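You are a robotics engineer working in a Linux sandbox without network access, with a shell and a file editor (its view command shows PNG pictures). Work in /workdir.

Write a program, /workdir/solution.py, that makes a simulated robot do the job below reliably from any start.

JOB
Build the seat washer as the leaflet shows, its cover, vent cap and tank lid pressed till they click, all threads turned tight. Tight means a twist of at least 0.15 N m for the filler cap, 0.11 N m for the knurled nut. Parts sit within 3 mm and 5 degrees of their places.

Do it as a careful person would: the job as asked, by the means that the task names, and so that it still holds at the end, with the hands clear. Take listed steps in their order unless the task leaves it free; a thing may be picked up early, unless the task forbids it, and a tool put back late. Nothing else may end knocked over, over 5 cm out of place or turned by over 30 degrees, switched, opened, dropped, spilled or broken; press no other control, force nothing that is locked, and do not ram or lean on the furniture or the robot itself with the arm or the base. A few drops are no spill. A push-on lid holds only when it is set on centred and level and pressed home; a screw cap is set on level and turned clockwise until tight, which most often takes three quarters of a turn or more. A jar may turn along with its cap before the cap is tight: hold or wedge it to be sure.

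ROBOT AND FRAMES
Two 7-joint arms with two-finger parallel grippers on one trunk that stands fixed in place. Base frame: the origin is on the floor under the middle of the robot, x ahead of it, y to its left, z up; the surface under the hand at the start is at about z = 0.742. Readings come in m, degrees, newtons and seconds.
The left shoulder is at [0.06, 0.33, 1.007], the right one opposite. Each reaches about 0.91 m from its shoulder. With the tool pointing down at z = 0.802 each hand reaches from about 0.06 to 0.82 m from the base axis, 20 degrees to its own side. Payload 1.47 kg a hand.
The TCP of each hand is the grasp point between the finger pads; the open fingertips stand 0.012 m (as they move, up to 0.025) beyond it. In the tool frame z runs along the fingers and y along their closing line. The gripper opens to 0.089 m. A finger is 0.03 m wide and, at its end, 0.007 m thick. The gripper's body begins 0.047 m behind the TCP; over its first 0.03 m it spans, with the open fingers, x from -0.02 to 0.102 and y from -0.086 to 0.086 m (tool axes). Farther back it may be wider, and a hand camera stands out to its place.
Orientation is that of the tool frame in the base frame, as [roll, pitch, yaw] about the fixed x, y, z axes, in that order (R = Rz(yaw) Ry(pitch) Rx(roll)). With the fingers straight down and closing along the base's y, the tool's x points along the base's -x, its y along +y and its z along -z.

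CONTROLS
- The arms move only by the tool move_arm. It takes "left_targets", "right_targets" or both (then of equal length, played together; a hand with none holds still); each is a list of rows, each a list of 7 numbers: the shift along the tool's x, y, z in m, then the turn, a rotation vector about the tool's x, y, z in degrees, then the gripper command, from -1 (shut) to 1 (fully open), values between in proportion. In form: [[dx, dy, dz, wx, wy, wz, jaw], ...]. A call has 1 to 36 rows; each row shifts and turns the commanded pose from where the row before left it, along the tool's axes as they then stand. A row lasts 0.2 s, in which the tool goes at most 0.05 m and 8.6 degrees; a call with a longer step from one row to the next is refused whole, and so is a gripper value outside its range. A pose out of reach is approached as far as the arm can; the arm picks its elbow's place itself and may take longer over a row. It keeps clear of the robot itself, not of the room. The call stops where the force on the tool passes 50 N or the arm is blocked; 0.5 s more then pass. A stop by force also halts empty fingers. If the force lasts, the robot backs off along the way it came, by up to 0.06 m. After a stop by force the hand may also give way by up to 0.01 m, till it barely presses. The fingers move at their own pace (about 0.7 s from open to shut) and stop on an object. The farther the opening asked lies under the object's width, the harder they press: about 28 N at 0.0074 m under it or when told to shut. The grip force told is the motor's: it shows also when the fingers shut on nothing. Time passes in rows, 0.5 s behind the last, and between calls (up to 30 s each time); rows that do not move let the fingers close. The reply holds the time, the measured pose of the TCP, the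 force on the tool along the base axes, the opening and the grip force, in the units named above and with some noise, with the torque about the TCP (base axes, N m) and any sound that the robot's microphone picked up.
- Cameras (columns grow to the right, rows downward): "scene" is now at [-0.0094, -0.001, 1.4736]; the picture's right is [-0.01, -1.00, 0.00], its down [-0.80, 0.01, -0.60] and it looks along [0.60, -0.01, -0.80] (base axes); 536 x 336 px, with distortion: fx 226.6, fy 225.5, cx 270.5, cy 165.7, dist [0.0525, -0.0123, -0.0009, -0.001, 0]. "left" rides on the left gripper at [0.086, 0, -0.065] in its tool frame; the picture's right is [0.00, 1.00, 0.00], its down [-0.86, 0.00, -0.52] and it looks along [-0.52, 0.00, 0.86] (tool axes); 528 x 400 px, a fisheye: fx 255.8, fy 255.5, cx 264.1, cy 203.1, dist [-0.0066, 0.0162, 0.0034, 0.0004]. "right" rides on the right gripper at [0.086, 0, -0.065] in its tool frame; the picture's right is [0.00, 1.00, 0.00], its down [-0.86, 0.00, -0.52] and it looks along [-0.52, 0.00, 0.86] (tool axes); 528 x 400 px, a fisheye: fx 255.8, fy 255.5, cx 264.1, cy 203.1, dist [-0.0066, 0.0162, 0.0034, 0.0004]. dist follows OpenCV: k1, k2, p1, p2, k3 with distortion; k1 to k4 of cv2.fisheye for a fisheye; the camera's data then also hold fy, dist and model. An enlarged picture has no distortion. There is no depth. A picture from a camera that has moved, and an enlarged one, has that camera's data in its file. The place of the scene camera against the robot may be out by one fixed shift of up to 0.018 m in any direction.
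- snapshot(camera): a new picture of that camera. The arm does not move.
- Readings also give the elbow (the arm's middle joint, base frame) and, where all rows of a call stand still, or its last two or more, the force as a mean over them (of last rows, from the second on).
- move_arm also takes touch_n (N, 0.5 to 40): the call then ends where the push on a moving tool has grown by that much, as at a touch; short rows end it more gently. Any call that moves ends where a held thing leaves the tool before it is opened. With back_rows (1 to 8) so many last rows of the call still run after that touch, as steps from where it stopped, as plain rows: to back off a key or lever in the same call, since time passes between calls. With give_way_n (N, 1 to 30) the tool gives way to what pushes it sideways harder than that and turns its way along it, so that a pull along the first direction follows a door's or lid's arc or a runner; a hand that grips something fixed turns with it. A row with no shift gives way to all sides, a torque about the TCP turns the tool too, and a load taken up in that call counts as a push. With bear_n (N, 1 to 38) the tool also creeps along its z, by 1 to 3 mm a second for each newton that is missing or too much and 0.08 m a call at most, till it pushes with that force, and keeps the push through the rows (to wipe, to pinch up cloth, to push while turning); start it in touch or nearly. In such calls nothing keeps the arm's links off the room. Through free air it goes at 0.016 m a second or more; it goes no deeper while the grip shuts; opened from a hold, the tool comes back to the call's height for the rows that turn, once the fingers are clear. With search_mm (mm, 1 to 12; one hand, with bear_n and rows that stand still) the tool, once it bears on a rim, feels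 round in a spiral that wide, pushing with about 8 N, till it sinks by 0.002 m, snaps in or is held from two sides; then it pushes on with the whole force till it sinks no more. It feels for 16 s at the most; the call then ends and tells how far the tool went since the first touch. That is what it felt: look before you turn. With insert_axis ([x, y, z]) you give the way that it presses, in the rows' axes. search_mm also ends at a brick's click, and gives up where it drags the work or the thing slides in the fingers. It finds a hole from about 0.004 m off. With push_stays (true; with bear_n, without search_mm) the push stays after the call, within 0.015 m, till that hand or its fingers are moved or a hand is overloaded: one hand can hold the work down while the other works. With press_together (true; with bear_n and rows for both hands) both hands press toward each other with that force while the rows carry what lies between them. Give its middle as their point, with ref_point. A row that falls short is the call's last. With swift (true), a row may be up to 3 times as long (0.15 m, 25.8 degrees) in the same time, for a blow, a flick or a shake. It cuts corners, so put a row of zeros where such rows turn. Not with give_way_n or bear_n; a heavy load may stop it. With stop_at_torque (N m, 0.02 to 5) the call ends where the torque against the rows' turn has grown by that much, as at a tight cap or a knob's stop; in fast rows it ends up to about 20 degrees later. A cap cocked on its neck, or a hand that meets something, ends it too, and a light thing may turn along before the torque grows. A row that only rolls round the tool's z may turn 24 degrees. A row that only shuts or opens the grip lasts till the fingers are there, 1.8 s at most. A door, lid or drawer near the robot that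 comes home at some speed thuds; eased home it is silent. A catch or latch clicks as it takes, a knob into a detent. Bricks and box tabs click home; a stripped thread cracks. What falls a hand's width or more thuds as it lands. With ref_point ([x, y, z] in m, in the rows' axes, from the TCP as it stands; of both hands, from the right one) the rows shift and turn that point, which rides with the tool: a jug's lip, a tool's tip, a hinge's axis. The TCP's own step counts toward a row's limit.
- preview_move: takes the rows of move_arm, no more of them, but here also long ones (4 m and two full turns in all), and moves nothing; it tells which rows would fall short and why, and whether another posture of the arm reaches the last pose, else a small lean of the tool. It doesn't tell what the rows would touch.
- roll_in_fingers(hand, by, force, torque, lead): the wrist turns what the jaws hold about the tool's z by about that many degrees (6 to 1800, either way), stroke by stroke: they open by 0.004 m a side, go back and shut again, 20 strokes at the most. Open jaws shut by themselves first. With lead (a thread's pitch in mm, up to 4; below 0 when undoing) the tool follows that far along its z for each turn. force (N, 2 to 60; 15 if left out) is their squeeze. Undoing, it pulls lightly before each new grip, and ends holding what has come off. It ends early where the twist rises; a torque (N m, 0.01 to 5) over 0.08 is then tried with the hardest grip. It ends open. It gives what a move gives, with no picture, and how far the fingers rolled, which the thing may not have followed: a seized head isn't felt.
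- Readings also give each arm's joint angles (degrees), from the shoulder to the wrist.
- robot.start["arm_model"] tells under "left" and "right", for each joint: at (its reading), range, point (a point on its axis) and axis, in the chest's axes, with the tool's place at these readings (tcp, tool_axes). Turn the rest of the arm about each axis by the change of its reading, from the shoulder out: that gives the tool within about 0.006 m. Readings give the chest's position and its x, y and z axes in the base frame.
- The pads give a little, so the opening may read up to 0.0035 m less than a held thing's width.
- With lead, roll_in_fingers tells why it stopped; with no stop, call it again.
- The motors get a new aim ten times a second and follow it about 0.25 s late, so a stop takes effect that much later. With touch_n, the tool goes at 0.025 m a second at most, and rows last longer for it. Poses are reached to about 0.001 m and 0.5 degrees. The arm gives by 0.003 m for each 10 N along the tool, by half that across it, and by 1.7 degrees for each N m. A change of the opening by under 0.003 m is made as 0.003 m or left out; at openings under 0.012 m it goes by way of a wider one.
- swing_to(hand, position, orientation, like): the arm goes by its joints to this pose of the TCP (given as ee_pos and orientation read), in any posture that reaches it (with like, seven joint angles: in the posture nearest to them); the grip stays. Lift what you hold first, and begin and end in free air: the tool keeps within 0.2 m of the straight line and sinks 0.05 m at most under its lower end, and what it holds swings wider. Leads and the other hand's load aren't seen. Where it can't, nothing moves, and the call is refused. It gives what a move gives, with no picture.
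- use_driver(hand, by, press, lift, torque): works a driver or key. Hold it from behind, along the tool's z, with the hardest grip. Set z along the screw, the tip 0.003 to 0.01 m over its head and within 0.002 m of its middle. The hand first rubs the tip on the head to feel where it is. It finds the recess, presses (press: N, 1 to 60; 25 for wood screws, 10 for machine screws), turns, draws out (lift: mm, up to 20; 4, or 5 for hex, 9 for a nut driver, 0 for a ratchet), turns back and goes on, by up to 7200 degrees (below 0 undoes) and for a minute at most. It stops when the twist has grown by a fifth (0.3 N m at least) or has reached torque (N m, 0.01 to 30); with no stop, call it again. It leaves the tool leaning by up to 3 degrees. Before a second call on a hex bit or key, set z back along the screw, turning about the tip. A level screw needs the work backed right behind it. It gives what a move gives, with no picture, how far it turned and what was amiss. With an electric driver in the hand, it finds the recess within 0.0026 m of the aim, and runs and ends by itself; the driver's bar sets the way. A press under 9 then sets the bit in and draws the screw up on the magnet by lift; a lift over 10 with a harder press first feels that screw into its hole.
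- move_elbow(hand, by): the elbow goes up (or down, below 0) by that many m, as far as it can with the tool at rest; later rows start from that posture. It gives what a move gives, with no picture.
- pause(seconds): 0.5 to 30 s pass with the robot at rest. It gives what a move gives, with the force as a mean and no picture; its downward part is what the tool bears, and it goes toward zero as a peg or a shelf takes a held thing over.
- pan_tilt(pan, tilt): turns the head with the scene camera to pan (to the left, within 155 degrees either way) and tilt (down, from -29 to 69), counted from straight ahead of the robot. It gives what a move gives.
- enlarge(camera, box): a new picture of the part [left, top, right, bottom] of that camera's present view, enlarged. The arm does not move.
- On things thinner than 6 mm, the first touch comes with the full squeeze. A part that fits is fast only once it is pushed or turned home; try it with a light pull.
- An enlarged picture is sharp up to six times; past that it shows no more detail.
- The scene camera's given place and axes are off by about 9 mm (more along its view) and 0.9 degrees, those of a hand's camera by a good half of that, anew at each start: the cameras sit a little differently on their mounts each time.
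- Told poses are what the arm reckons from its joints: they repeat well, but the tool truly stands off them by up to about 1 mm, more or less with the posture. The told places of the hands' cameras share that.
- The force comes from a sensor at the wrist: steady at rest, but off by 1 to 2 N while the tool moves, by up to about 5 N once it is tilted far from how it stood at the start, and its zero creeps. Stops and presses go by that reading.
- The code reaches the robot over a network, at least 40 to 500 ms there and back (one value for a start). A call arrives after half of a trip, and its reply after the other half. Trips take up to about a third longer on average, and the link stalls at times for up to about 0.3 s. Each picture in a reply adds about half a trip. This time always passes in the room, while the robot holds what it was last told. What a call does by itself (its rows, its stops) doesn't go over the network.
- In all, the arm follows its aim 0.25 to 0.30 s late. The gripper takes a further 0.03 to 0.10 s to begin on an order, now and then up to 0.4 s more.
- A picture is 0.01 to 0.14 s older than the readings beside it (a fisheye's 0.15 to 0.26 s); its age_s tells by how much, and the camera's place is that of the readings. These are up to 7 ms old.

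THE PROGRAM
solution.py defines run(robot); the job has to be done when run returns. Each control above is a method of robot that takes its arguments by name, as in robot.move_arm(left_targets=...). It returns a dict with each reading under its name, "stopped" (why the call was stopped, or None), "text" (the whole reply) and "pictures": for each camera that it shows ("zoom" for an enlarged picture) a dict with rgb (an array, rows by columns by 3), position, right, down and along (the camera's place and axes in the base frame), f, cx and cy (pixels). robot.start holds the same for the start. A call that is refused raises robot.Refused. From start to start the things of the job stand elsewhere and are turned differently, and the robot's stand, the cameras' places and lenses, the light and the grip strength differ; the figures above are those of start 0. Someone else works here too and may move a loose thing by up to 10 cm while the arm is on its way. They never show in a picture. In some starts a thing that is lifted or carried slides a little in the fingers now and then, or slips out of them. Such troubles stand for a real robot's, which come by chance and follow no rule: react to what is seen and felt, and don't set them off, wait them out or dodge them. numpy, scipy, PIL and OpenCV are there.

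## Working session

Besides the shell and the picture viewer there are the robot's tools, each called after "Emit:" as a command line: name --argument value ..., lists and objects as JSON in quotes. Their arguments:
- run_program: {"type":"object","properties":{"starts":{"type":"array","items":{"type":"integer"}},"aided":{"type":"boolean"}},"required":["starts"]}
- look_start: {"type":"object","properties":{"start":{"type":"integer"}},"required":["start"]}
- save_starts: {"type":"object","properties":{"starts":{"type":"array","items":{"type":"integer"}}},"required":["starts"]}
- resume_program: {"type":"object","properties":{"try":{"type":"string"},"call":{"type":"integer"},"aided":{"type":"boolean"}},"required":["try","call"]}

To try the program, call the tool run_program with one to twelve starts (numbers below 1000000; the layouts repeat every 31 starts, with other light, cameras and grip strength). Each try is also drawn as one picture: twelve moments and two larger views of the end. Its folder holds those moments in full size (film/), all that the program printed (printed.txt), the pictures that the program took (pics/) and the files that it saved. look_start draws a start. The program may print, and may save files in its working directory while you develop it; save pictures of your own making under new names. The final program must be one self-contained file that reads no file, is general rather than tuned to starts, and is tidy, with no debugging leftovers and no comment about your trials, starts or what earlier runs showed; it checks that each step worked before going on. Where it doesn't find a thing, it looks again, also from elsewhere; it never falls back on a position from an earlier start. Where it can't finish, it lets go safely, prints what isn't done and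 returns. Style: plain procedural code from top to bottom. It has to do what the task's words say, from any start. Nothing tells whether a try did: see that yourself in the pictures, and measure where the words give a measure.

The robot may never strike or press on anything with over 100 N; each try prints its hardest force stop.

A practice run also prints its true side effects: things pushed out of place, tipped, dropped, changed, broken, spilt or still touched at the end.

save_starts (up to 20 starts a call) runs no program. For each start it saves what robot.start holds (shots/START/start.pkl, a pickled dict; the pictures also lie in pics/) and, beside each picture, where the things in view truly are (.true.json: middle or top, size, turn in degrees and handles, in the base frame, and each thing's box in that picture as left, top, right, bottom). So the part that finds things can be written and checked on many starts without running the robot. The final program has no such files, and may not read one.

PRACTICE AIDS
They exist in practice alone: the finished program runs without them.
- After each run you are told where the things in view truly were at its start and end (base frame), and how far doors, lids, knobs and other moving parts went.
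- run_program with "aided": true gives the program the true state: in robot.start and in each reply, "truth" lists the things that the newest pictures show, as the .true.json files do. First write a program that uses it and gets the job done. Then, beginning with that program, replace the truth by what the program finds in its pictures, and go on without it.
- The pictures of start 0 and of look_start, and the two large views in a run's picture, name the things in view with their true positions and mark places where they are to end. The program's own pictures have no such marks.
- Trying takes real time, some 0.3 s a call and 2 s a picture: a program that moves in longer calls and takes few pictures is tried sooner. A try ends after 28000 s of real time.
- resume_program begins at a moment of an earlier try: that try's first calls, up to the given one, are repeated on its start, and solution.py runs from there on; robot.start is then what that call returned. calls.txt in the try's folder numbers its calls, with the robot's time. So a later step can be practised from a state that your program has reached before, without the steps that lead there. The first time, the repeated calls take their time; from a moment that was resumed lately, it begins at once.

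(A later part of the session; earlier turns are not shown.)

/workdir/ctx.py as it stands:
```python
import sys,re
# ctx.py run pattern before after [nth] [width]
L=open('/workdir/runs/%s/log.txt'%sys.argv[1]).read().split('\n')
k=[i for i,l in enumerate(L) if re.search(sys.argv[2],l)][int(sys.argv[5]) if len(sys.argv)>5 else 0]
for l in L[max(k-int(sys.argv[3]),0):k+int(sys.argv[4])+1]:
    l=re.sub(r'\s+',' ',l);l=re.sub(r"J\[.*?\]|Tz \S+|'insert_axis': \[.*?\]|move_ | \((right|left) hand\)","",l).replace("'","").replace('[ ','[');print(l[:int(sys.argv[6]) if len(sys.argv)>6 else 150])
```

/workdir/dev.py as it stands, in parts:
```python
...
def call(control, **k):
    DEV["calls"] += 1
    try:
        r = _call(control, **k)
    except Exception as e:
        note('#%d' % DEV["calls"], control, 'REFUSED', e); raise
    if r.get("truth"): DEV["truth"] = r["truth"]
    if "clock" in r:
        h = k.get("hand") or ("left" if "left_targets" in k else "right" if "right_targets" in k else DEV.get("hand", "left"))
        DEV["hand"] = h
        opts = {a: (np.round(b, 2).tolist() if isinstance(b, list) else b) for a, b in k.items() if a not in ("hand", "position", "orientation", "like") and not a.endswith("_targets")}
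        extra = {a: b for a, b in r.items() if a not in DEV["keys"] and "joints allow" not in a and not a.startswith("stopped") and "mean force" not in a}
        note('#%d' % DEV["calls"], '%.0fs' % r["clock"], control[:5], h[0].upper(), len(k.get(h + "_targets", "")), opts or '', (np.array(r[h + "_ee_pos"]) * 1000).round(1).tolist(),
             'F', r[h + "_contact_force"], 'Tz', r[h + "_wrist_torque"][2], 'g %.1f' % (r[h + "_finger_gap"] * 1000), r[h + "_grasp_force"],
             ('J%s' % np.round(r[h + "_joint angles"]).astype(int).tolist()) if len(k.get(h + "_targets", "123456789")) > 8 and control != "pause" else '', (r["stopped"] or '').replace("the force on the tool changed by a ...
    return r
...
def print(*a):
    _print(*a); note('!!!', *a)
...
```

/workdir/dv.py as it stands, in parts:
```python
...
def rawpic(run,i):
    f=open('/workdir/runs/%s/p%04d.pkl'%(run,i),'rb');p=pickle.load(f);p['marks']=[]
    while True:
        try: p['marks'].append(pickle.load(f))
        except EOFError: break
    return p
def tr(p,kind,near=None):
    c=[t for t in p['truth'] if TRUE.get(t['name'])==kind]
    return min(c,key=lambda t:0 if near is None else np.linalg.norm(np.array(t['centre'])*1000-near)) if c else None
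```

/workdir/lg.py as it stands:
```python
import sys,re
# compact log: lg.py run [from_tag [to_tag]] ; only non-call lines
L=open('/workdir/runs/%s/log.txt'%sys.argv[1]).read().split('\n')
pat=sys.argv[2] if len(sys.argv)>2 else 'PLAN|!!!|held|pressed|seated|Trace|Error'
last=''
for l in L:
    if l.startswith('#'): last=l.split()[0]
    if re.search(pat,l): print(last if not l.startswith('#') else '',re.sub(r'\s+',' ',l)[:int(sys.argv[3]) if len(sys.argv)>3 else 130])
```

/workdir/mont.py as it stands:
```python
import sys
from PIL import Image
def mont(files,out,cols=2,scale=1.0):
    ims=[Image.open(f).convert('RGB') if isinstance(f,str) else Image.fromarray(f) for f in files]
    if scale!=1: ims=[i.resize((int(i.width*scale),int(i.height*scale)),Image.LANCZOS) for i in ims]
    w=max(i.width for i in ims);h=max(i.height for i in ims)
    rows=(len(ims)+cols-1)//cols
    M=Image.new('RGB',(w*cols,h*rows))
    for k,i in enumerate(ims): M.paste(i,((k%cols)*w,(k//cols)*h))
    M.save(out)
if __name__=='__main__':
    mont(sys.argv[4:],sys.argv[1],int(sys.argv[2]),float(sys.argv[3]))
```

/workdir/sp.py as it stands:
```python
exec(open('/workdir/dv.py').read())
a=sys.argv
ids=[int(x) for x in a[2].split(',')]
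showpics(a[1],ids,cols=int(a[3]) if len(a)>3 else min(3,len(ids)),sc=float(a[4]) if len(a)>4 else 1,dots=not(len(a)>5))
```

```bash
cd /workdir; cat bundle.py; for s in 1 2 4 5 7 8 9; do echo == $s; python3 lg.py 034_start$s '(sight|askew|held|seated|minus-mine|pressed) lid|PLAN lid|!!! lid' 150 | head -22; done
```

```text
# refit model dims over many pictures:  bundle.py kinds runs...
exec(open('/workdir/dv.py').read())
import scipy.sparse as sp, scipy.sparse.linalg as spl, re
_ring,_oblong,_line,_posts,_shape=ring,oblong,line,posts,shape
class G:
    def __init__(s,f,a,k): s.f,s.a,s.k=f,list(a),k
def rec(f): return lambda *a,**k: G(f,a,k)
ns=dict(globals());ns.update(ring=rec('ring'),oblong=rec('oblong'),line=rec('line'),posts=rec('posts'),shape=lambda so,ed,walls=():dict(ed=ed,walls=walls))
src=open('src/b_models.py').read();exec(src[src.index('CLEAN_SIDE, DIRTY'):src.index('# ---------------------------------------------------------------- the hand')],ns)
REC=ns['SHAPES']
def names(kind):
    out={}
    def key(g,n): return (kind,g.f,tuple(g.a[:n]))
    for g in REC[kind]['ed']:
        n={'ring':2,'oblong':3,'posts':2,'line':0}[g.f]
        g.p=[key(g,n)+(j,) for j in range(n)]
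        for j in range(n): out[g.p[j]]=g.a[j]
        at=g.k.get('at',g.a[n+1] if g.f in('ring','oblong') and len(g.a)>n+1 else (0,0));g.at=at
        if at[0]: out[(kind,'atx',abs(at[0]),0)]=abs(at[0])
        if at[1]: out[(kind,'aty',abs(at[1]),0)]=abs(at[1])
    for w in REC[kind]['walls']: out[(kind,'wall',tuple(w[:3]),0)]=w[0]
    return out
def edges_of(kind,P,local):
    E=[]
    for g in REC[kind]['ed']:
        a=list(g.a);k=dict(g.k);n=len(g.p);a[:n]=[P[q] for q in g.p]
        if any(g.at):
            at=tuple(np.sign(v)*P[(kind,ax,abs(v),0)] if v else 0 for v,ax in zip(g.at,('atx','aty')))
            if 'at' in k: k['at']=at
            else: a[n+1]=at
        E.append(globals()[g.f](*a,**k))
    for w in REC[kind]['walls']:
        r=P[(kind,'wall',tuple(w[:3]),0)];h=max(np.hypot(*local[:2]),1.01*r)
        for s in(-1,1):
            a=np.arctan2(local[1],local[0])+s*np.arccos(r/h);f=r*np.array([np.cos(a),np.sin(a),0]);E.append(line(f+Z*w[1],f+Z*w[2],int(np.clip((w[2]-w[1])/3,3,20)))+(0 if h>1.5*r else np.array([0,0,-999,0,0,0])))
    return np.vstack(E)
def solve(obs,inst,free_global=True,iters=(2.5,2.5,2,2,1.5,1.5,1.2,1,.8,.6,.5,.5),prior=.5,G0=np.zeros(7)):
    """obs: (picture, kind, instance key, others); inst: key -> (pose, sigma6)"""
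    P={};[P.update(names(k)) for k in {o[1] for o in obs}];P0=dict(P)
    idx={};sig=[]
    def blk(key,s):
        if key not in idx: idx[key]=len(sig);sig.extend(s)
        return idx[key]
    for q in P: blk(q,[prior])
    blk('G',[1.5]*3+[.3]*3+[.01] if free_global is True else free_global if free_global else [1e-5]*7)
    for p,kind,key,_ in obs: blk(('m',p['run'],p['hand']),[.4]*3+[.15]*3);blk(('p',p['run'],p['id']),[.45]*3+[.04]*3);blk(('i',key),inst[key][1])
    sig=np.array(sig);x=np.zeros(len(sig));get=lambda key,n=6:x[idx[key]:idx[key]+n]
    D=lambda d:shift(*d[:3])@turn(d[3:6])
    for w in iters:
        rows=[];rs=[];P={q:P0[q]+x[idx[q]] for q in P0};stat={}
        for p,kind,key,others in obs:
            def proj(g,m,j,i,PP=P,E=None):
                cam=shift(*j[:3])@turn(j[3:],p['tool'][:3,3])@p['tool']@D(g+G0)@inverse(p['tool'])@p['camera']@D(m);T0=inst[key][0];T=shift(*i[:3])@turn(i[3:],T0[:3,3])@T0
                pic=dict(p,camera=cam,f=p['f']*(1+g[6]+G0[6]))
                if E is None: E=edges_of(kind,PP,carry(inverse(T),cam[:3,3]))
                return pic,T,E,pixels(pic,carry(T,E[:,:3]))
            keys=['G',('m',p['run'],p['hand']),('p',p['run'],p['id']),('i',key)];v=[get('G',7)]+[get(k) for k in keys[1:]]
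            pic,T,E,at=proj(*v);W=carry(T,E[:,:3]);eye=pic['camera'][:3,3]
            ok=in_frame(pic,at)&(E[:,2]>-500)&unhidden(W,eye,SHAPES[kind],T,-.5)
            for b,pl in [(hand_shape(p['gap']),p['tool']),*others]: ok&=unhidden(W,eye,b,pl,-.1)
            if ok.sum()<15: continue
            sc=pixels_per_mm(pic,T[:3,3]);_,nr=edge_normals(pic,T,E);d,s=nearest_edges(pic,at,nr,max(1.5,w*sc));sca=np.hypot(.3,.1*sc)
            wt=np.sqrt(ok*np.clip((s-1.5)/3,0,1)*min(1,80/ok.sum()))/(1+(d/sca/(1+w))**2)/sca
            J=[];C=[]
            for b,k in enumerate(keys):
                for j in range(len(v[b])):
                    u=[a.copy() for a in v];h=1e-4 if j==6 else .02;u[b][j]+=h;J.append(((proj(*u,E=E)[3]-at)*nr).sum(1)/h);C.append(idx[k]+j)
            for q in P:
                if q[0]==kind:
                    J.append(((proj(*v,PP=dict(P,**{}) | {q:P[q]+.02})[3]-at)*nr).sum(1)/.02);C.append(idx[q])
                    if q[3]==0:
                        m=(np.abs(J[-1])>1e-3)&ok;stat.setdefault(q,[]).extend(((s>2.2)&(np.abs(d)<2.5*sca))[m])
            J=np.array(J).T*wt[:,None];rows.append((C,J.T@J,J.T@(d*wt)));rs.append((d/sca)[ok&(s>2.2)])
        H=np.diag(1/sig**2);b=-x/sig**2
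        for C,h,g in rows: H[np.ix_(C,C)]+=h;b[C]+=g
        x+=np.linalg.solve(H,b);print('median',np.median(np.abs(np.concatenate(rs))).round(3),len(rows),flush=True)
    sd=np.sqrt(np.diag(np.linalg.inv(H)));print('global',(get('G',7)+G0).round(4).tolist(),sd[idx['G']:idx['G']+7].round(3).tolist())
    last=None
    for q in P0:
        if q[:3]!=last: print('\n',q[0],q[1],q[2],'found %.2f:'%np.mean(stat.get(q) or [0]),end=' ');last=q[:3]
        print('%.2f(%.2f)'%(P0[q]+x[idx[q]],sd[idx[q]]),end=' ')
    print()
    return {k:x[i:i+6] for k,i in idx.items() if k[0] in 'mip' and len(k[0])==1}
def gather(runs,kinds,far=300,every=1):
    obs=[];inst={}
    for run in runs:
        for i in picids(run)[4::every]:
            p=loadpic(run,i);p['run']=run;restore(p)
            for n in list(things):
                kind=things[n]['kind'];t=tr(p,kind,middle_of(n))
                if kind not in kinds or not t or (p['now']['held'] and p['now']['held'][1]==n): continue
                c=np.array(t['centre'])*1000
                if abs(t['foot_top_z'][0]-.742)>1e-4 or np.linalg.norm(c-middle_of(n))>8 or np.linalg.norm(c-p['camera'][:3,3])>far or 1<t['tilt']<89: continue
                T=things[n]['pose'];M=SHAPES[kind];key=(run,n,tuple(t['centre']))
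                if t['tilt']>45:
                    T=shift(c[0],c[1],742)@turn(Z*t['yaw'])@on_its_side(M)
                else:
                    T=shift(c[0],c[1],742)@turn(Z*t['yaw'])
                    if kind=='base' and T[:3,0]@things[n]['pose'][:3,0]<0: T=T@turn(Z*180)
                    if kind in OBLONG and abs(T[:3,0]@things[n]['pose'][:3,0])<.7: T=T@turn(Z*90)
                oth=bodies(n);F,sh,cnt=refine([(p,M)],T,(1,1,1,.1,.1,.5),oth)
                if sh>.5 and cnt>50: inst.setdefault(key,(T,[.4,.4,.05,.03,.03,.4] if t['tilt']<45 else [1,1,.3,.3,.3,.5]));obs.append((p,kind,key,oth))
    return obs,inst
if __name__=='__main__':
    obs,inst=gather(sys.argv[2:],sys.argv[1].split(','),420);print(len(obs))
    r=solve(obs,inst)
    for k,v in r.items():
        if k[0]=='m': print(k,v)
== 1
#508 PLAN lid final 11 right pinch 16.3 tilt 0 from [ 652. -343. 742.] roll -23 to [ 699. -140. 864.] roll -19
#514  sight lid 0.85 d[ 2.31 0.23 -0.51] r[-0.21 -0.1 -0.11] [ 653.9 -342.28 741.49] tilt 0.2 yaw 65.9
#514  true-minus-mine lid [1.1 0.2 0.8] true [0.655, -0.342, 0.756] tilt 0 yaw -114.0
#519  held lid 0.96 d[-0.16 0.08 0.05] r[ 0.02 -0.76 0.28]
#519  true-minus-mine lid [1.2 0.9 0.7] true [0.7, -0.139, 0.892] tilt 1 yaw -93.0
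#522  pressed lid ['d[ 0.75 0.55 -0.7 ] r[-0.14 -0.12 -0.13]']
#525  sight lid 0.62 d[ 0.04 0.24 -0.65] r[ 1.2 1.49 -0.14] [ 699.16 -138.69 865.71] tilt 3.0 yaw 87.0
#525  askew lid 0 [ 699.16 -138.69 865.71] tilt 3.0 yaw 87.0
#525  seated lid 0.62 d[0.06 0.24 0.35] r[ 1.2 1.49 -0.14]
#525  true-minus-mine lid [0.2 1. 0.6] true [0.7, -0.138, 0.88] tilt 0 yaw -92.0
#528  sight lid 0.62 d[ 0.72 0.62 -0.99] r[-0.13 -0.68 0.21] [ 696.8 -138.72 865.7 ] tilt 0.4 yaw 87.6
#528  askew lid 0.76 [ 699.11 -138.9 865.26] tilt 1.2 yaw 87.3
#528  seated lid 0.76 d[ 3.04 0.44 -0.42] r[-0.54 0.5 -0.07]
#528  true-minus-mine lid [0.7 0.7 1. ] true [0.7, -0.138, 0.88] tilt 0 yaw -92.0
#535  sight lid 0.82 d[ 1.4 0.57 -0.94] r[-0.25 -1.47 0.37] [ 698.21 -138.92 864.44] tilt 0.7 yaw 87.5
#535  askew lid 0 [ 698.21 -138.92 864.44] tilt 0.7 yaw 87.5
#535  seated lid 0.82 d[ 1.4 0.57 -0.94] r[-0.25 -1.47 0.37]
#535  true-minus-mine lid [ 0.9 -0.2 -0.1] true [0.699, -0.139, 0.878] tilt 0 yaw -92.0
== 2
#481 PLAN lid final 9 right pinch 16.3 tilt 0 from [ 552. -292. 742.] roll 27 to [ 646. -184. 865.] roll -14
#487  sight lid 0.82 d[-0.57 0.22 0.4 ] r[-0.08 0.02 0.17] [ 551.7 -292.19 742.4 ] tilt 0.1 yaw 121.5
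#487  askew lid 0 [ 551.7 -292.19 742.4 ] tilt 0.1 yaw 121.5
#487  true-minus-mine lid [-0.7 0.2 -0.1] true [0.551, -0.292, 0.756] tilt 0 yaw -58.0
#492  held lid 0.87 d[-1.63 -0.02 0.23] r[-0.11 0.58 0.17]
#492  true-minus-mine lid [0.8 0.2 0.2] true [0.645, -0.184, 0.893] tilt 0 yaw -90.0
#495  pressed lid ['d[-0.08 0.28 -0.96] r[-0.06 0.02 -0.28]']
#498  sight lid 0.68 d[ 0.52 -0.15 -1.06] r[-0.71 -0.33 0.17] [ 646.7 -183.71 865.63] tilt 0.8 yaw 90.0
#498  askew lid 0 [ 646.7 -183.71 865.63] tilt 0.8 yaw 90.0
#498  seated lid 0.68 d[ 0.52 -0.15 -0.06] r[-0.71 -0.33 0.17]
#498  true-minus-mine lid [-0.6 0.5 0.7] true [0.646, -0.183, 0.88] tilt 0 yaw -90.0
#501  sight lid 0.75 d[ 2.31 0.04 -1.14] r[-0.41 -2.2 0.13] [ 648.7 -183.54 866.3 ] tilt 2.4 yaw 90.0
#501  askew lid 0 [ 648.7 -183.54 866.3 ] tilt 2.4 yaw 90.0
#501  seated lid 0.75 d[ 2.31 0.04 -0.14] r[-0.41 -2.2 0.13]
#501  true-minus-mine lid [-2.1 0.4 0. ] true [0.646, -0.183, 0.88] tilt 0 yaw -90.0
#508  sight lid 0.47 d[-3.27 0.94 -0.74] r[ 2.94 2.26 -0.44] [ 639.17 -183.83 866.42] tilt 2.6 yaw 89.7
#508  askew lid 0.74 [ 646.24 -184.09 865.59] tilt 1.8 yaw 89.9
#508  seated lid 0.74 d[ 3.79 0.68 -1.57] r[ 2.05 1.05 -0.2 ]
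#508  true-minus-mine lid [-0.1 0.5 0.7] true [0.646, -0.184, 0.88] tilt 0 yaw -90.0
== 4
#493 PLAN lid final 10 right pinch 16.3 tilt 0 from [ 599. -304. 742.] roll -20 to [ 646. -134. 866.] roll -18
#499  sight lid 0.79 d[ 0.19 -0.05 0.35] r[-0.35 -0.29 -0.02] [ 598.7 -304.37 742.35] tilt 0.5 yaw 72.7
#499  askew lid 0 [ 598.7 -304.37 742.35] tilt 0.5 yaw 72.7
#499  true-minus-mine lid [ 0.4 -0.7 -0. ] true [0.599, -0.305, 0.756] tilt 0 yaw -107.0
#504  held lid 0.86 d[-0.19 0.09 -0.52] r[ 0.31 -0.54 0.07]
#504  true-minus-mine lid [ 0.5 -0.1 -0.3] true [0.646, -0.133, 0.894] tilt 1 yaw -89.0
#507  pressed lid ['d[ 0.19 0.45 -0.5 ] r[-0.1 -0.12 -0.35]']
#510  sight lid 0.82 d[ 0.09 0.73 -1.11] r[-0.74 -0.54 -0.77] [ 646. -132.56 866.57] tilt 0.8 yaw 90.3
#510  askew lid 0 [ 646. -132.56 866.57] tilt 0.8 yaw 90.3
#510  seated lid 0.82 d[ 0.09 0.72 -0.11] r[-0.74 -0.54 -0.77]
#510  true-minus-mine lid [ 0.1 -0.6 -0.3] true [0.646, -0.133, 0.88] tilt 0 yaw -90.0
#513  sight lid 0.91 d[ 1.94 1.05 -0.6 ] r[-0.12 -0.62 0.19] [ 647.05 -132.74 866.83] tilt 0.4 yaw 90.2
#513  seated lid 0.91 d[1.95 1.05 0.4 ] r[-0.12 -0.62 0.19]
#513  true-minus-mine lid [-1. -0.4 -0.5] true [0.646, -0.133, 0.88] tilt 0 yaw -90.0
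#520  sight lid 0.87 d[ 1.52 0.81 -0.71] r[-0.26 -1.15 0.55] [ 645.59 -132.89 865.49] tilt 1.2 yaw 90.2
#520  seated lid 0.87 d[ 1.52 0.81 -0.71] r[-0.26 -1.15 0.55]
#520  true-minus-mine lid [ 0.7 -0.2 -1.2] true [0.646, -0.133, 0.878] tilt 0 yaw -90.0
== 5
#479 PLAN lid final 26 right pinch 48 tilt 12 from [ 663. -385. 742.] roll 17 to [ 782. -188. 865.] roll -16
#485  sight lid 0.65 d[ 1.04 -0.29 -0.4 ] r[0.19 0.09 0.47] [ 664.35 -385.03 741.6 ] tilt 0.2 yaw 11.0
#485  askew lid 0.78 [ 665.83 -385.48 744.4 ] tilt 0.6 yaw 10.5
#485  true-minus-mine lid [-2. 0.5 -2.1] true [0.664, -0.385, 0.756] tilt 0 yaw 11.0
#487 !!! lid: the fingers missed it
#489 PLAN lid final 26 right pinch 48 tilt 12 from [ 666. -386. 744.] roll 17 to [ 782. -188. 865.] roll -16
#495  sight lid 0.72 d[ 0.35 -0.49 0.35] r[-0.03 0.12 -0.07] [ 666.19 -385.96 744.76] tilt 0.7 yaw 10.4
#495  askew lid 0 [ 666.19 -385.96 744.76] tilt 0.7 yaw 10.4
#495  true-minus-mine lid [-1.3 1. -2.5] true [0.665, -0.385, 0.756] tilt 0 yaw 11.0
#497 !!! lid: the fingers missed it
#499 PLAN lid final 26 right pinch 48 tilt 12 from [ 666. -386. 745.] roll 17 to [ 782. -188. 865.] roll -16
#505  sight lid 0.74 d[ 0.2 -0.56 -0.05] r[ 0.02 -0.04 0.1 ] [ 666.39 -386.53 744.7 ] tilt 0.6 yaw 10.5
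#505  askew lid 0 [ 666.39 -386.53 744.7 ] tilt 0.6 yaw 10.5
#505  true-minus-mine lid [-1.5 0.6 -2.4] true [0.665, -0.386, 0.756] tilt 0 yaw 11.0
#507 !!! lid: the fingers missed it
#509 PLAN lid final 27 right pinch 48 tilt 12 from [ 667. -387. 745.] roll 17 to [ 782. -188. 865.] roll -16
#515  sight lid 0.77 d[-0.13 -0.5 -0.29] r[ 0.04 0.18 -0.2 ] [ 666.26 -387.03 744.42] tilt 0.8 yaw 10.3
#515  askew lid 0 [ 666.26 -387.03 744.42] tilt 0.8 yaw 10.3
#515  true-minus-mine lid [-1.5 1.1 -2.1] true [0.665, -0.386, 0.756] tilt 0 yaw 11.0
#517 !!! lid: the fingers missed it
#519 PLAN lid final 27 right pinch 48 tilt 12 from [ 666. -387. 744.] roll 17 to [ 782. -188. 865.] roll -16
#525  sight lid 0.69 d[ 0.27 -0.79 0.15] r[ 0.04 0.04 -0. ] [ 666.53 -387.82 744.57] tilt 0.9 yaw 10.3
== 7
#465 PLAN lid final 17 right pinch 16.3 tilt 0 from [ 667. -373. 742.] roll 7 to [ 709. -182. 864.] roll -15
#471  sight lid 0.85 d[ 0.04 0.14 -0.62] r[ 0.07 -0.24 -0.3 ] [ 666.92 -373.18 741.38] tilt 0.2 yaw 93.0
#471  true-minus-mine lid [1.1 0.2 0.9] true [0.668, -0.373, 0.756] tilt 0 yaw -87.0
#475 !!! lid: it slipped out of the fingers
#479 PLAN lid final 16 right pinch 16.3 tilt 0 from [ 667. -372. 742.] roll 6 to [ 709. -182. 864.] roll -15
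#485  sight lid 0.71 d[ 0.09 -0.48 -0.53] r[-0.02 -0.29 -0.06] [ 666.88 -372.16 741.47] tilt 0.3 yaw 92.1
#485  askew lid 0 [ 666.88 -372.16 741.47] tilt 0.3 yaw 92.1
#485  true-minus-mine lid [1.2 0.2 0.8] true [0.668, -0.372, 0.756] tilt 0 yaw -88.0
#490  held lid 0.9 d[-0.34 0.12 0.01] r[-0.32 -0.57 0.18]
#490  true-minus-mine lid [ 1.2 -0.3 0.4] true [0.71, -0.182, 0.893] tilt 0 yaw -92.0
#493  pressed lid ['d[0.8 0.36 0.31] r[-0.04 -0.29 -0.19]']
#496  sight lid 0.82 d[ 0.83 -0.36 -0.58] r[-0.55 -0.45 -0.01] [ 709.64 -181.48 865.3 ] tilt 1.0 yaw 87.5
#496  askew lid 0 [ 709.64 -181.48 865.3 ] tilt 1.0 yaw 87.5
#496  seated lid 0.82 d[ 0.83 -0.36 0.42] r[-0.55 -0.45 -0.01]
#496  true-minus-mine lid [0.5 0.3 1. ] true [0.71, -0.181, 0.88] tilt 0 yaw -93.0
#499  sight lid 0.77 d[ 0.65 0.07 -0.66] r[-0.86 -0.22 0.12] [ 710.02 -181.33 865.42] tilt 0.5 yaw 87.4
#499  askew lid 0 [ 710.02 -181.33 865.42] tilt 0.5 yaw 87.4
#499  seated lid 0.77 d[0.66 0.06 0.34] r[-0.86 -0.22 0.12]
#499  true-minus-mine lid [-0. 0.2 0.9] true [0.71, -0.181, 0.88] tilt 0 yaw -93.0
#506  sight lid 0.76 d[ 0.44 0.18 -0.78] r[-0.58 -0.57 -0.25] [ 709.67 -181.64 864.25] tilt 0.4 yaw 87.7
#506  askew lid 0 [ 709.67 -181.64 864.25] tilt 0.4 yaw 87.7
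#506  seated lid 0.76 d[ 0.44 0.18 -0.78] r[-0.58 -0.57 -0.25]
== 8
#488 PLAN lid final 14 right pinch 16.3 tilt 0 from [ 551. -415. 742.] roll 20 to [ 616. -231. 865.] roll -8
#494  sight lid 0.89 d[ 0.98 -1.12 -0.7 ] r[ 0.03 -0.1 -0.28] [ 552.28 -415.86 741.3 ] tilt 0.1 yaw 100.0
#494  true-minus-mine lid [ 1.7 -0.1 1. ] true [0.554, -0.416, 0.756] tilt 0 yaw 100.0
#499  held lid 0.91 d[ 0.17 0.18 -0.63] r[-0.5 -0.61 0.11]
#499  true-minus-mine lid [ 0.9 -0.3 0.6] true [0.618, -0.231, 0.894] tilt 1 yaw 93.0
#502  pressed lid ['d[ 1.24 0.59 -1.53] r[-0.12 -0.33 0.15]']
#505  sight lid 0.86 d[-0.33 0.52 -1.86] r[-0.87 -0.72 -1.79] [ 614.42 -231.23 865.28] tilt 0.8 yaw 91.9
#505  seated lid 0.86 d[-0.33 0.52 -0.86] r[-0.87 -0.72 -1.79]
#505  true-minus-mine lid [1.7 0.1 1. ] true [0.616, -0.231, 0.88] tilt 0 yaw 92.0
#508  sight lid 0.85 d[ 0.65 -0.81 -1.28] r[-0.03 -0.68 -0.06] [ 614.47 -231.22 865.91] tilt 0.7 yaw 91.7
#508  askew lid 0 [ 614.47 -231.22 865.91] tilt 0.7 yaw 91.7
#508  seated lid 0.85 d[ 0.65 -0.81 -0.28] r[-0.03 -0.68 -0.06]
#508  true-minus-mine lid [1.7 0.2 0.4] true [0.616, -0.231, 0.88] tilt 0 yaw 92.0
#515  sight lid 0.93 d[ 1.53 -0.75 -0.24] r[-0.23 0.27 0.11] [ 615.67 -231.31 866.12] tilt 0.5 yaw 92.1
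#515  seated lid 0.93 d[ 1.53 -0.75 -0.24] r[-0.23 0.27 0.11]
#515  true-minus-mine lid [0.3 0.2 0.2] true [0.616, -0.231, 0.88] tilt 0 yaw 92.0
== 9
#489 PLAN lid final 17 right pinch 16.3 tilt 0 from [ 645. -260. 742.] roll 95 to [685. -37. 866.] roll -24
#495  sight lid 0.98 d[-0.35 0.14 0.83] r[0.21 0.24 0.42] [ 645.15 -260.15 742.83] tilt 0.3 yaw 12.3
#495  true-minus-mine lid [-0.2 -0.8 -0.5] true [0.645, -0.261, 0.756] tilt 0 yaw 12.0
#500  held lid 0.96 d[-0.56 -0.03 -0.12] r[ 0.21 -0.38 0.1 ]
#500  true-minus-mine lid [ 0.9 -0.6 -1.2] true [0.685, -0.038, 0.893] tilt 0 yaw -89.0
#503  pressed lid ['d[0.31 0.35 5.32] r[0.16 0.11 0.06]']
#504  pressed lid ['d[2.95 0.01 5.22] r[ 0.55 -0.11 0.56]']
#507  held lid 0.91 d[-0.2 -0. -0.05] r[ 0.27 -0.39 -0.05]
#507  true-minus-mine lid [ 1.2 -0.9 -1.1] true [0.68, -0.038, 0.894] tilt 1 yaw -92.0
#510  pressed lid ['d[0.79 0.75 4.97] r[ 0.2 -0.16 0.18]']
#513  sight lid 0.62 d[ 1.61 -0.34 1.73] r[0.76 0.73 3.42] [673.3 -36.78 869.58] tilt 0.9 yaw -93.7
#513  askew lid 0 [673.3 -36.78 869.58] tilt 0.9 yaw -93.7
#513  seated lid 0.62 d[ 1.61 -0.34 2.73] r[0.76 0.73 3.42]
#513  true-minus-mine lid [ 1.6 -1.1 1.7] true [0.675, -0.038, 0.885] tilt 0 yaw -92.0
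#516  sight lid 0.73 d[ 0.73 -1.07 2.17] r[-1.23 1.73 3.82] [673.27 -37.63 870.01] tilt 2.0 yaw -92.6
#516  askew lid 0 [673.27 -37.63 870.01] tilt 2.0 yaw -92.6
#516  seated lid 0.73 d[ 0.73 -1.07 3.17] r[-1.23 1.73 3.82]
#516  true-minus-mine lid [ 1.4 -0.7 1.3] true [0.675, -0.038, 0.885] tilt 0 yaw -92.0
#524 !!! lid: it doesn't click
#528  sight lid 0.43 d[-2.3 0.49 0.52] r[0.21 1.62 2.38] [671.87 -35.54 867.95] tilt 1.5 yaw -93.1
#528  askew lid 0.62 [671.95 -36.44 869.39] tilt 14.7 yaw -93.0
#528  seated lid 0.62 d[-2.23 -0.42 2.97] r[ 0.11 14.91 2.36]
```

```bash
cd /workdir; for s in 1 2 8; do echo == $s; python3 ctx.py 034_start$s 'checkpoint nozzle' 14 0 0 190 | grep -v -E 'sight|askew|washer'; done; echo; echo == 9; python3 ctx.py 034_start9 'checkpoint waste' 0 95 0 170 | grep -E 'press|bear|true|seated|!!!|washer'
```

```text
== 1
 true-minus-mine lid [0.7 0.7 1. ] true [0.7, -0.138, 0.88] tilt 0 yaw -92.0
#529 1139s R 5 [711.6, -138.3, 924.1] F [-0.1, -0.6, -0.2]  g 4.4 0.0 
#530 1142s R 7 {touch_n: 4} [712.1, -138.3, 917.8] F [-0.2, -0.7, 0.5]  g 4.4 0.0 stopped in row 7: TOUCH 
#531 1144s R 8 {bear_n: 22, } [712.3, -137.5, 916.4] F [-7.2, -2.7, 22.3]  g 2.8 2.1 {heard: snap}
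#532 1146s R 5 [712.1, -139.5, 929.7] F [0.2, -0.7, -0.3]  g 4.4 0.0 
#533 1147s R 4 [711.5, -139.3, 948.5] F [0.2, -0.5, -0.1]  g 4.4 0.0 
#534 1149s R 3 [711.5, -139.2, 948.3] F [0.2, -0.5, -0.1]  g 60.4 0.1 
#535 picture right
 seated lid 0.82 d[1.4 0.57 -0.94] r[-0.25 -1.47 0.37]
 true-minus-mine lid [0.9 -0.2 -0.1] true [0.699, -0.139, 0.878] tilt 0 yaw -92.0
=== checkpoint nozzle call 535
== 2
 true-minus-mine lid [-2.1 0.4 0. ] true [0.646, -0.183, 0.88] tilt 0 yaw -90.0
#502 1146s R 4 [646.0, -183.6, 924.5] F [-1.1, 0.4, 1.4]  g 4.4 0.1 
#503 1148s R 7 {touch_n: 4} [646.4, -183.6, 918.6] F [-1.6, -0.9, 3.5]  g 0.0 0.0 stopped in row 7: TOUCH {heard: snap}
#504 1150s R 8 {bear_n: 22, } [647.2, -182.0, 918.2] F [-8.5, -0.5, 22.4]  g 0.0 1.4 
#505 1152s R 5 [645.5, -184.3, 933.3] F [-0.9, 0.3, 1.0]  g 3.2 0.1 
#506 1154s R 4 [646.8, -183.3, 947.7] F [-1.0, 0.2, 0.7]  g 3.6 0.0 
#507 1156s R 3 [646.8, -183.3, 947.7] F [-1.1, 0.1, 0.6]  g 59.7 0.0 
#508 picture right
 seated lid 0.74 d[3.79 0.68 -1.57] r[2.05 1.05 -0.2 ]
 true-minus-mine lid [-0.1 0.5 0.7] true [0.646, -0.184, 0.88] tilt 0 yaw -90.0
=== checkpoint nozzle call 508
== 8
 seated lid 0.85 d[0.65 -0.81 -0.28] r[-0.03 -0.68 -0.06]
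 true-minus-mine lid [1.7 0.2 0.4] true [0.616, -0.231, 0.88] tilt 0 yaw 92.0
#509 1052s R 4 [614.0, -231.5, 924.8] F [0.6, 0.4, 0.1]  g 4.5 0.0 
#510 1054s R 7 {touch_n: 4} [614.4, -231.3, 918.2] F [0.7, 0.4, 0.8]  g 4.5 0.0 stopped in row 6: TOUCH 
#511 1056s R 8 {bear_n: 22, } [616.3, -230.5, 917.6] F [-7.6, -0.9, 22.9]  g 0.0 21.6 
#512 1057s R 5 [612.0, -231.8, 932.2] F [0.4, 0.4, 0.2]  g 4.0 0.0 stopped in row 4: the held thing left the tool 
#513 1058s R 4 [614.1, -230.8, 947.7] F [0.6, 0.4, 0.1]  g 4.0 0.0 
#514 1060s R 3 [614.1, -230.8, 947.6] F [0.6, 0.4, 0.1]  g 60.0 0.0 
#515 picture right
 seated lid 0.93 d[1.53 -0.75 -0.24] r[-0.23 0.27 0.11]
 true-minus-mine lid [0.3 0.2 0.2] true [0.616, -0.231, 0.88] tilt 0 yaw 92.0
=== checkpoint nozzle call 515

== 9
 true-minus-mine waste [-0.5 -0.2 -1. ] true [0.74, -0.205, 0.79] tilt 0 yaw 180.0
 washer 0.72 164 d[1.24 1.05 2.11] r[-0.18 -0.03 -1.84] [683.85 56.05 744.11] tilt 0.2 yaw -90.6
 true-minus-mine waste [0.5 -0.1 -0.6] true [0.685, -0.039, 0.848] tilt 0 yaw 92.0
#466 998s R 11 {bear_n: 10, } [684.0, -36.8, 880.7] F [0.4, 0.6, 8.8]  g 58.8 22.1  
 pressed waste [d[2.13 0.87 12.09] r[0.08 -0.53 0.55]]
#467 1003s R 10 {bear_n: 10, , search_mm: 3} [684.6, -36.5, 867.5] F [-0.2, 0.2, 0.8]  g 58.8 22.2  stopped in row 10: it sank and bears again, or is held from two sides 
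 pressed waste [d[2.25 1.34 -1.11] r[0.19 -0.23 1.25]]
 washer 0.76 269 d[-0. 0.52 2.39] r[-0.08 -0.17 1.69] [683.85 56.57 744.39] tilt 0.2 yaw -88.9
 seated waste 0.87 d[-0.8 0.89 -1.17] r[0.06 0.24 -0.49]
 true-minus-mine waste [0.2 -0.5 -1.1] true [0.685, -0.037, 0.823] tilt 0 yaw 91.0
 true-minus-mine float [-0.6 -0.5 -1.2] true [0.494, -0.133, 0.751] tilt 0 yaw 13.0
 washer 0.91 137 d[-0.58 0.86 0.98] r[0.14 -0.13 0.03] [683.28 57.43 742.98] tilt 0.2 yaw -88.9
 true-minus-mine float [0.5 -0.7 -1.3] true [0.685, -0.036, 0.889] tilt 1 yaw 71.0
#485 1038s R 6 {bear_n: 4, } [685.3, -36.8, 872.0] F [-1.9, -0.4, 4.2]  g 28.0 10.8 
 pressed float [d[0.13 0.48 0.55] r[0.26 -0.06 0. ]]
 washer 0.94 162 d[0.35 0. 1.57] r[0.16 -0.19 0.05] [683.62 57.43 743.57] tilt 0.2 yaw -88.8
 seated float 0.77 d[-0.19 1.13 1.64] r[0.31 0.04 0. ]
 true-minus-mine float [-0.1 -1.2 -2.7] true [0.685, -0.037, 0.85] tilt 0 yaw 70.0
 true-minus-mine lid [-0.2 -0.8 -0.5] true [0.645, -0.261, 0.756] tilt 0 yaw 12.0
 washer 0.71 370 d[-0.01 -0.63 2.05] r[-0.05 -0.19 -3.54] [683.62 56.81 744.05] tilt 0.2 yaw -92.4
 true-minus-mine lid [0.9 -0.6 -1.2] true [0.685, -0.038, 0.893] tilt 0 yaw -89.0
#503 1074s R 7 {bear_n: 10, } [679.2, -36.6, 910.3] F [-1.8, -0.9, 10.0]  g 16.0 21.2 
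 pressed lid [d[0.31 0.35 5.32] r[0.16 0.11 0.06]]
#504 1091s R 7 {bear_n: 10, , search_mm: 3} [681.7, -37.2, 910.2] F [-1.2, 3.4, 7.7]  g 16.0 21.6 {the right tool went since the first touch: [0.0025, -0.0007, -0.0001]}
 pressed lid [d[2.95 0.01 5.22] r[0.55 -0.11 0.56]]
 washer 0.73 364 d[0.22 -0.31 2.36] r[-0.07 -0.17 -2.86] [683.83 56.5 744.36] tilt 0.2 yaw -95.2
```

```bash
cd /workdir; for s in 1 2 4 5 7 8 9; do echo == $s; python3 lg.py 034_start$s 'heard|checkpoint (cover|vent|lid|nozzle|clean|foam)' 250 | sed -e 's/J\[[^]]*\]//; s/Tz [^ ]*//; s/.insert_axis.: \[[^]]*\]//; s/the force on the tool changed by as much as was asked//' | cut -c1-190; done
```

```text
== 1
#254 === checkpoint cover call 254
 #281 630s move_ R 8 {'bear_n': 22, } [715.4, -44.3, 892.0] F [-6.0, -7.3, 21.0]  g 44.8 5.5 {'heard': 'snap'}
#285 === checkpoint foam call 285
#303 === checkpoint vent call 303
 #327 718s move_ R 8 {'bear_n': 22, } [712.6, -41.1, 910.7] F [-8.6, -4.8, 22.3]  g 31.6 3.0 {'heard': 'snap'}
#331 === checkpoint clean call 331
#507 === checkpoint lid call 507
 #531 1144s move_ R 8 {'bear_n': 22, } [712.3, -137.5, 916.4] F [-7.2, -2.7, 22.3]  g 2.8 2.1 {'heard': 'snap'}
#535 === checkpoint nozzle call 535
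== 2
#236 === checkpoint cover call 236
 #279 640s move_ R 8 {'bear_n': 22, } [646.1, -89.3, 893.9] F [-8.1, -3.4, 22.0]  g 42.8 4.2 {'heard': 'snap'}
#283 === checkpoint foam call 283
#301 === checkpoint vent call 301
 #325 733s move_ R 8 {'bear_n': 22, } [646.9, -88.8, 909.3] F [-4.3, -1.9, 19.6]  g 31.5 2.8 {'heard': 'snap'}
#329 === checkpoint clean call 329
#480 === checkpoint lid call 480
 #503 1148s move_ R 7 {'touch_n': 4} [646.4, -183.6, 918.6] F [-1.6, -0.9, 3.5]  g 0.0 0.0 stopped in row 7 (right hand): TOUCH {'heard': 'snap'}
#508 === checkpoint nozzle call 508
== 4
#264 === checkpoint cover call 264
 #291 649s move_ R 8 {'bear_n': 22, } [646.3, -38.6, 893.6] F [-7.0, -3.0, 22.5]  g 44.1 5.2 {'heard': 'snap'}
#295 === checkpoint foam call 295
#313 === checkpoint vent call 313
 #337 741s move_ R 8 {'bear_n': 22, } [645.5, -38.6, 910.2] F [-8.6, -4.4, 21.8]  g 31.2 2.5 {'heard': 'snap'}
#341 === checkpoint clean call 341
#492 === checkpoint lid call 492
 #516 1144s move_ R 8 {'bear_n': 22, } [647.8, -132.3, 916.8] F [-8.1, -3.2, 22.7]  g 1.5 1.8 {'heard': 'snap'}
#520 === checkpoint nozzle call 520
== 5
#249 === checkpoint cover call 249
 #276 612s move_ R 8 {'bear_n': 22, } [689.0, -182.8, 892.9] F [-9.6, -2.0, 22.0]  g 43.7 4.7 {'heard': 'snap'}
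#280 === checkpoint foam call 280
#298 === checkpoint vent call 298
 #322 696s move_ R 8 {'bear_n': 22, } [689.8, -182.0, 908.3] F [-4.5, -1.1, 20.5]  g 31.5 3.7 {'heard': 'snap'}
#326 === checkpoint clean call 326
#478 === checkpoint lid call 478
== 7
#217 === checkpoint cover call 217
 #244 540s move_ R 8 {'bear_n': 22, } [722.9, -85.6, 894.2] F [-8.8, -3.1, 22.1]  g 43.6 5.1 {'heard': 'snap'}
#248 === checkpoint foam call 248
#279 === checkpoint vent call 279
 #303 652s move_ R 8 {'bear_n': 22, } [723.3, -84.5, 910.8] F [-8.5, -1.8, 21.5]  g 31.2 3.1 {'heard': 'snap'}
#307 === checkpoint clean call 307
#464 === checkpoint lid call 464
 #475 1039s move_ R 11 [681.7, -306.5, 938.8] F [0.5, -0.5, 0.6]  g 7.5 0.0  stopped in row 5 (right hand): the held thing left the tool {'heard': 'thud'}
 #502 1090s move_ R 8 {'bear_n': 22, } [710.1, -178.5, 915.4] F [-7.1, -0.3, 21.5]  g 0.0 2.2 {'heard': 'snap'}
#506 === checkpoint nozzle call 506
== 8
#231 === checkpoint cover call 231
 #283 588s move_ R 8 {'bear_n': 22, } [612.6, -136.5, 893.2] F [-8.4, -2.2, 21.9]  g 44.0 4.6 {'heard': 'snap'}
#287 === checkpoint foam call 287
#305 === checkpoint vent call 305
 #328 667s move_ R 7 {'touch_n': 4} [612.5, -136.1, 911.4] F [-0.1, 0.3, 0.9]  g 30.5 0.0 stopped in row 7 (right hand): TOUCH {'heard': 'snap'}
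#333 === checkpoint clean call 333
#487 === checkpoint lid call 487
 #503 1042s move_ R 3 [613.6, -231.0, 903.8] F [0.8, 0.5, 0.1]  g 24.0 0.1 {'heard': 'snap'}
#515 === checkpoint nozzle call 515
== 9
#246 === checkpoint cover call 246
 #273 594s move_ L 8 {'bear_n': 22, } [683.5, 56.1, 893.3] F [-7.8, 4.0, 22.0]  g 43.6 5.1 {'heard': 'snap'}
#277 === checkpoint foam call 277
#310 === checkpoint vent call 310
 #334 711s move_ L 8 {'bear_n': 22, } [683.6, 56.5, 909.8] F [-8.9, 3.6, 22.0]  g 30.8 2.1 {'heard': 'snap'}
#338 === checkpoint clean call 338
#488 === checkpoint lid call 488
```

```bash
cd /workdir; python3 sp.py 034_start9 463,470,500,507 2 1.2; python3 - <<'E'
exec(open('/workdir/dv.py').read())
for s,i in((1,535),(2,508),(8,515),(4,520)):
    p=rawpic('034_start%d'%s,i);print(tr(p,'lid'));print(tr(p,'waste')['foot_top_z'])
E
```

```text
{'name': 'tank lid', 'centre': [0.699, -0.139, 0.878], 'size': [0.059, 0.093, 0.028], 'yaw': -92.0, 'tilt': 0, 'foot_top_z': [0.865, 0.892]}
[0.775, 0.871]
{'name': 'tank lid', 'centre': [0.646, -0.184, 0.88], 'size': [0.059, 0.093, 0.028], 'yaw': -90.0, 'tilt': 0, 'foot_top_z': [0.866, 0.893]}
[0.775, 0.871]
{'name': 'tank lid', 'centre': [0.616, -0.231, 0.88], 'size': [0.059, 0.093, 0.028], 'yaw': 92.0, 'tilt': 0, 'foot_top_z': [0.866, 0.893]}
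[0.775, 0.871]
{'name': 'tank lid', 'centre': [0.646, -0.133, 0.878], 'size': [0.059, 0.093, 0.028], 'yaw': -90.0, 'tilt': 0, 'foot_top_z': [0.865, 0.892]}
[0.775, 0.871]
```

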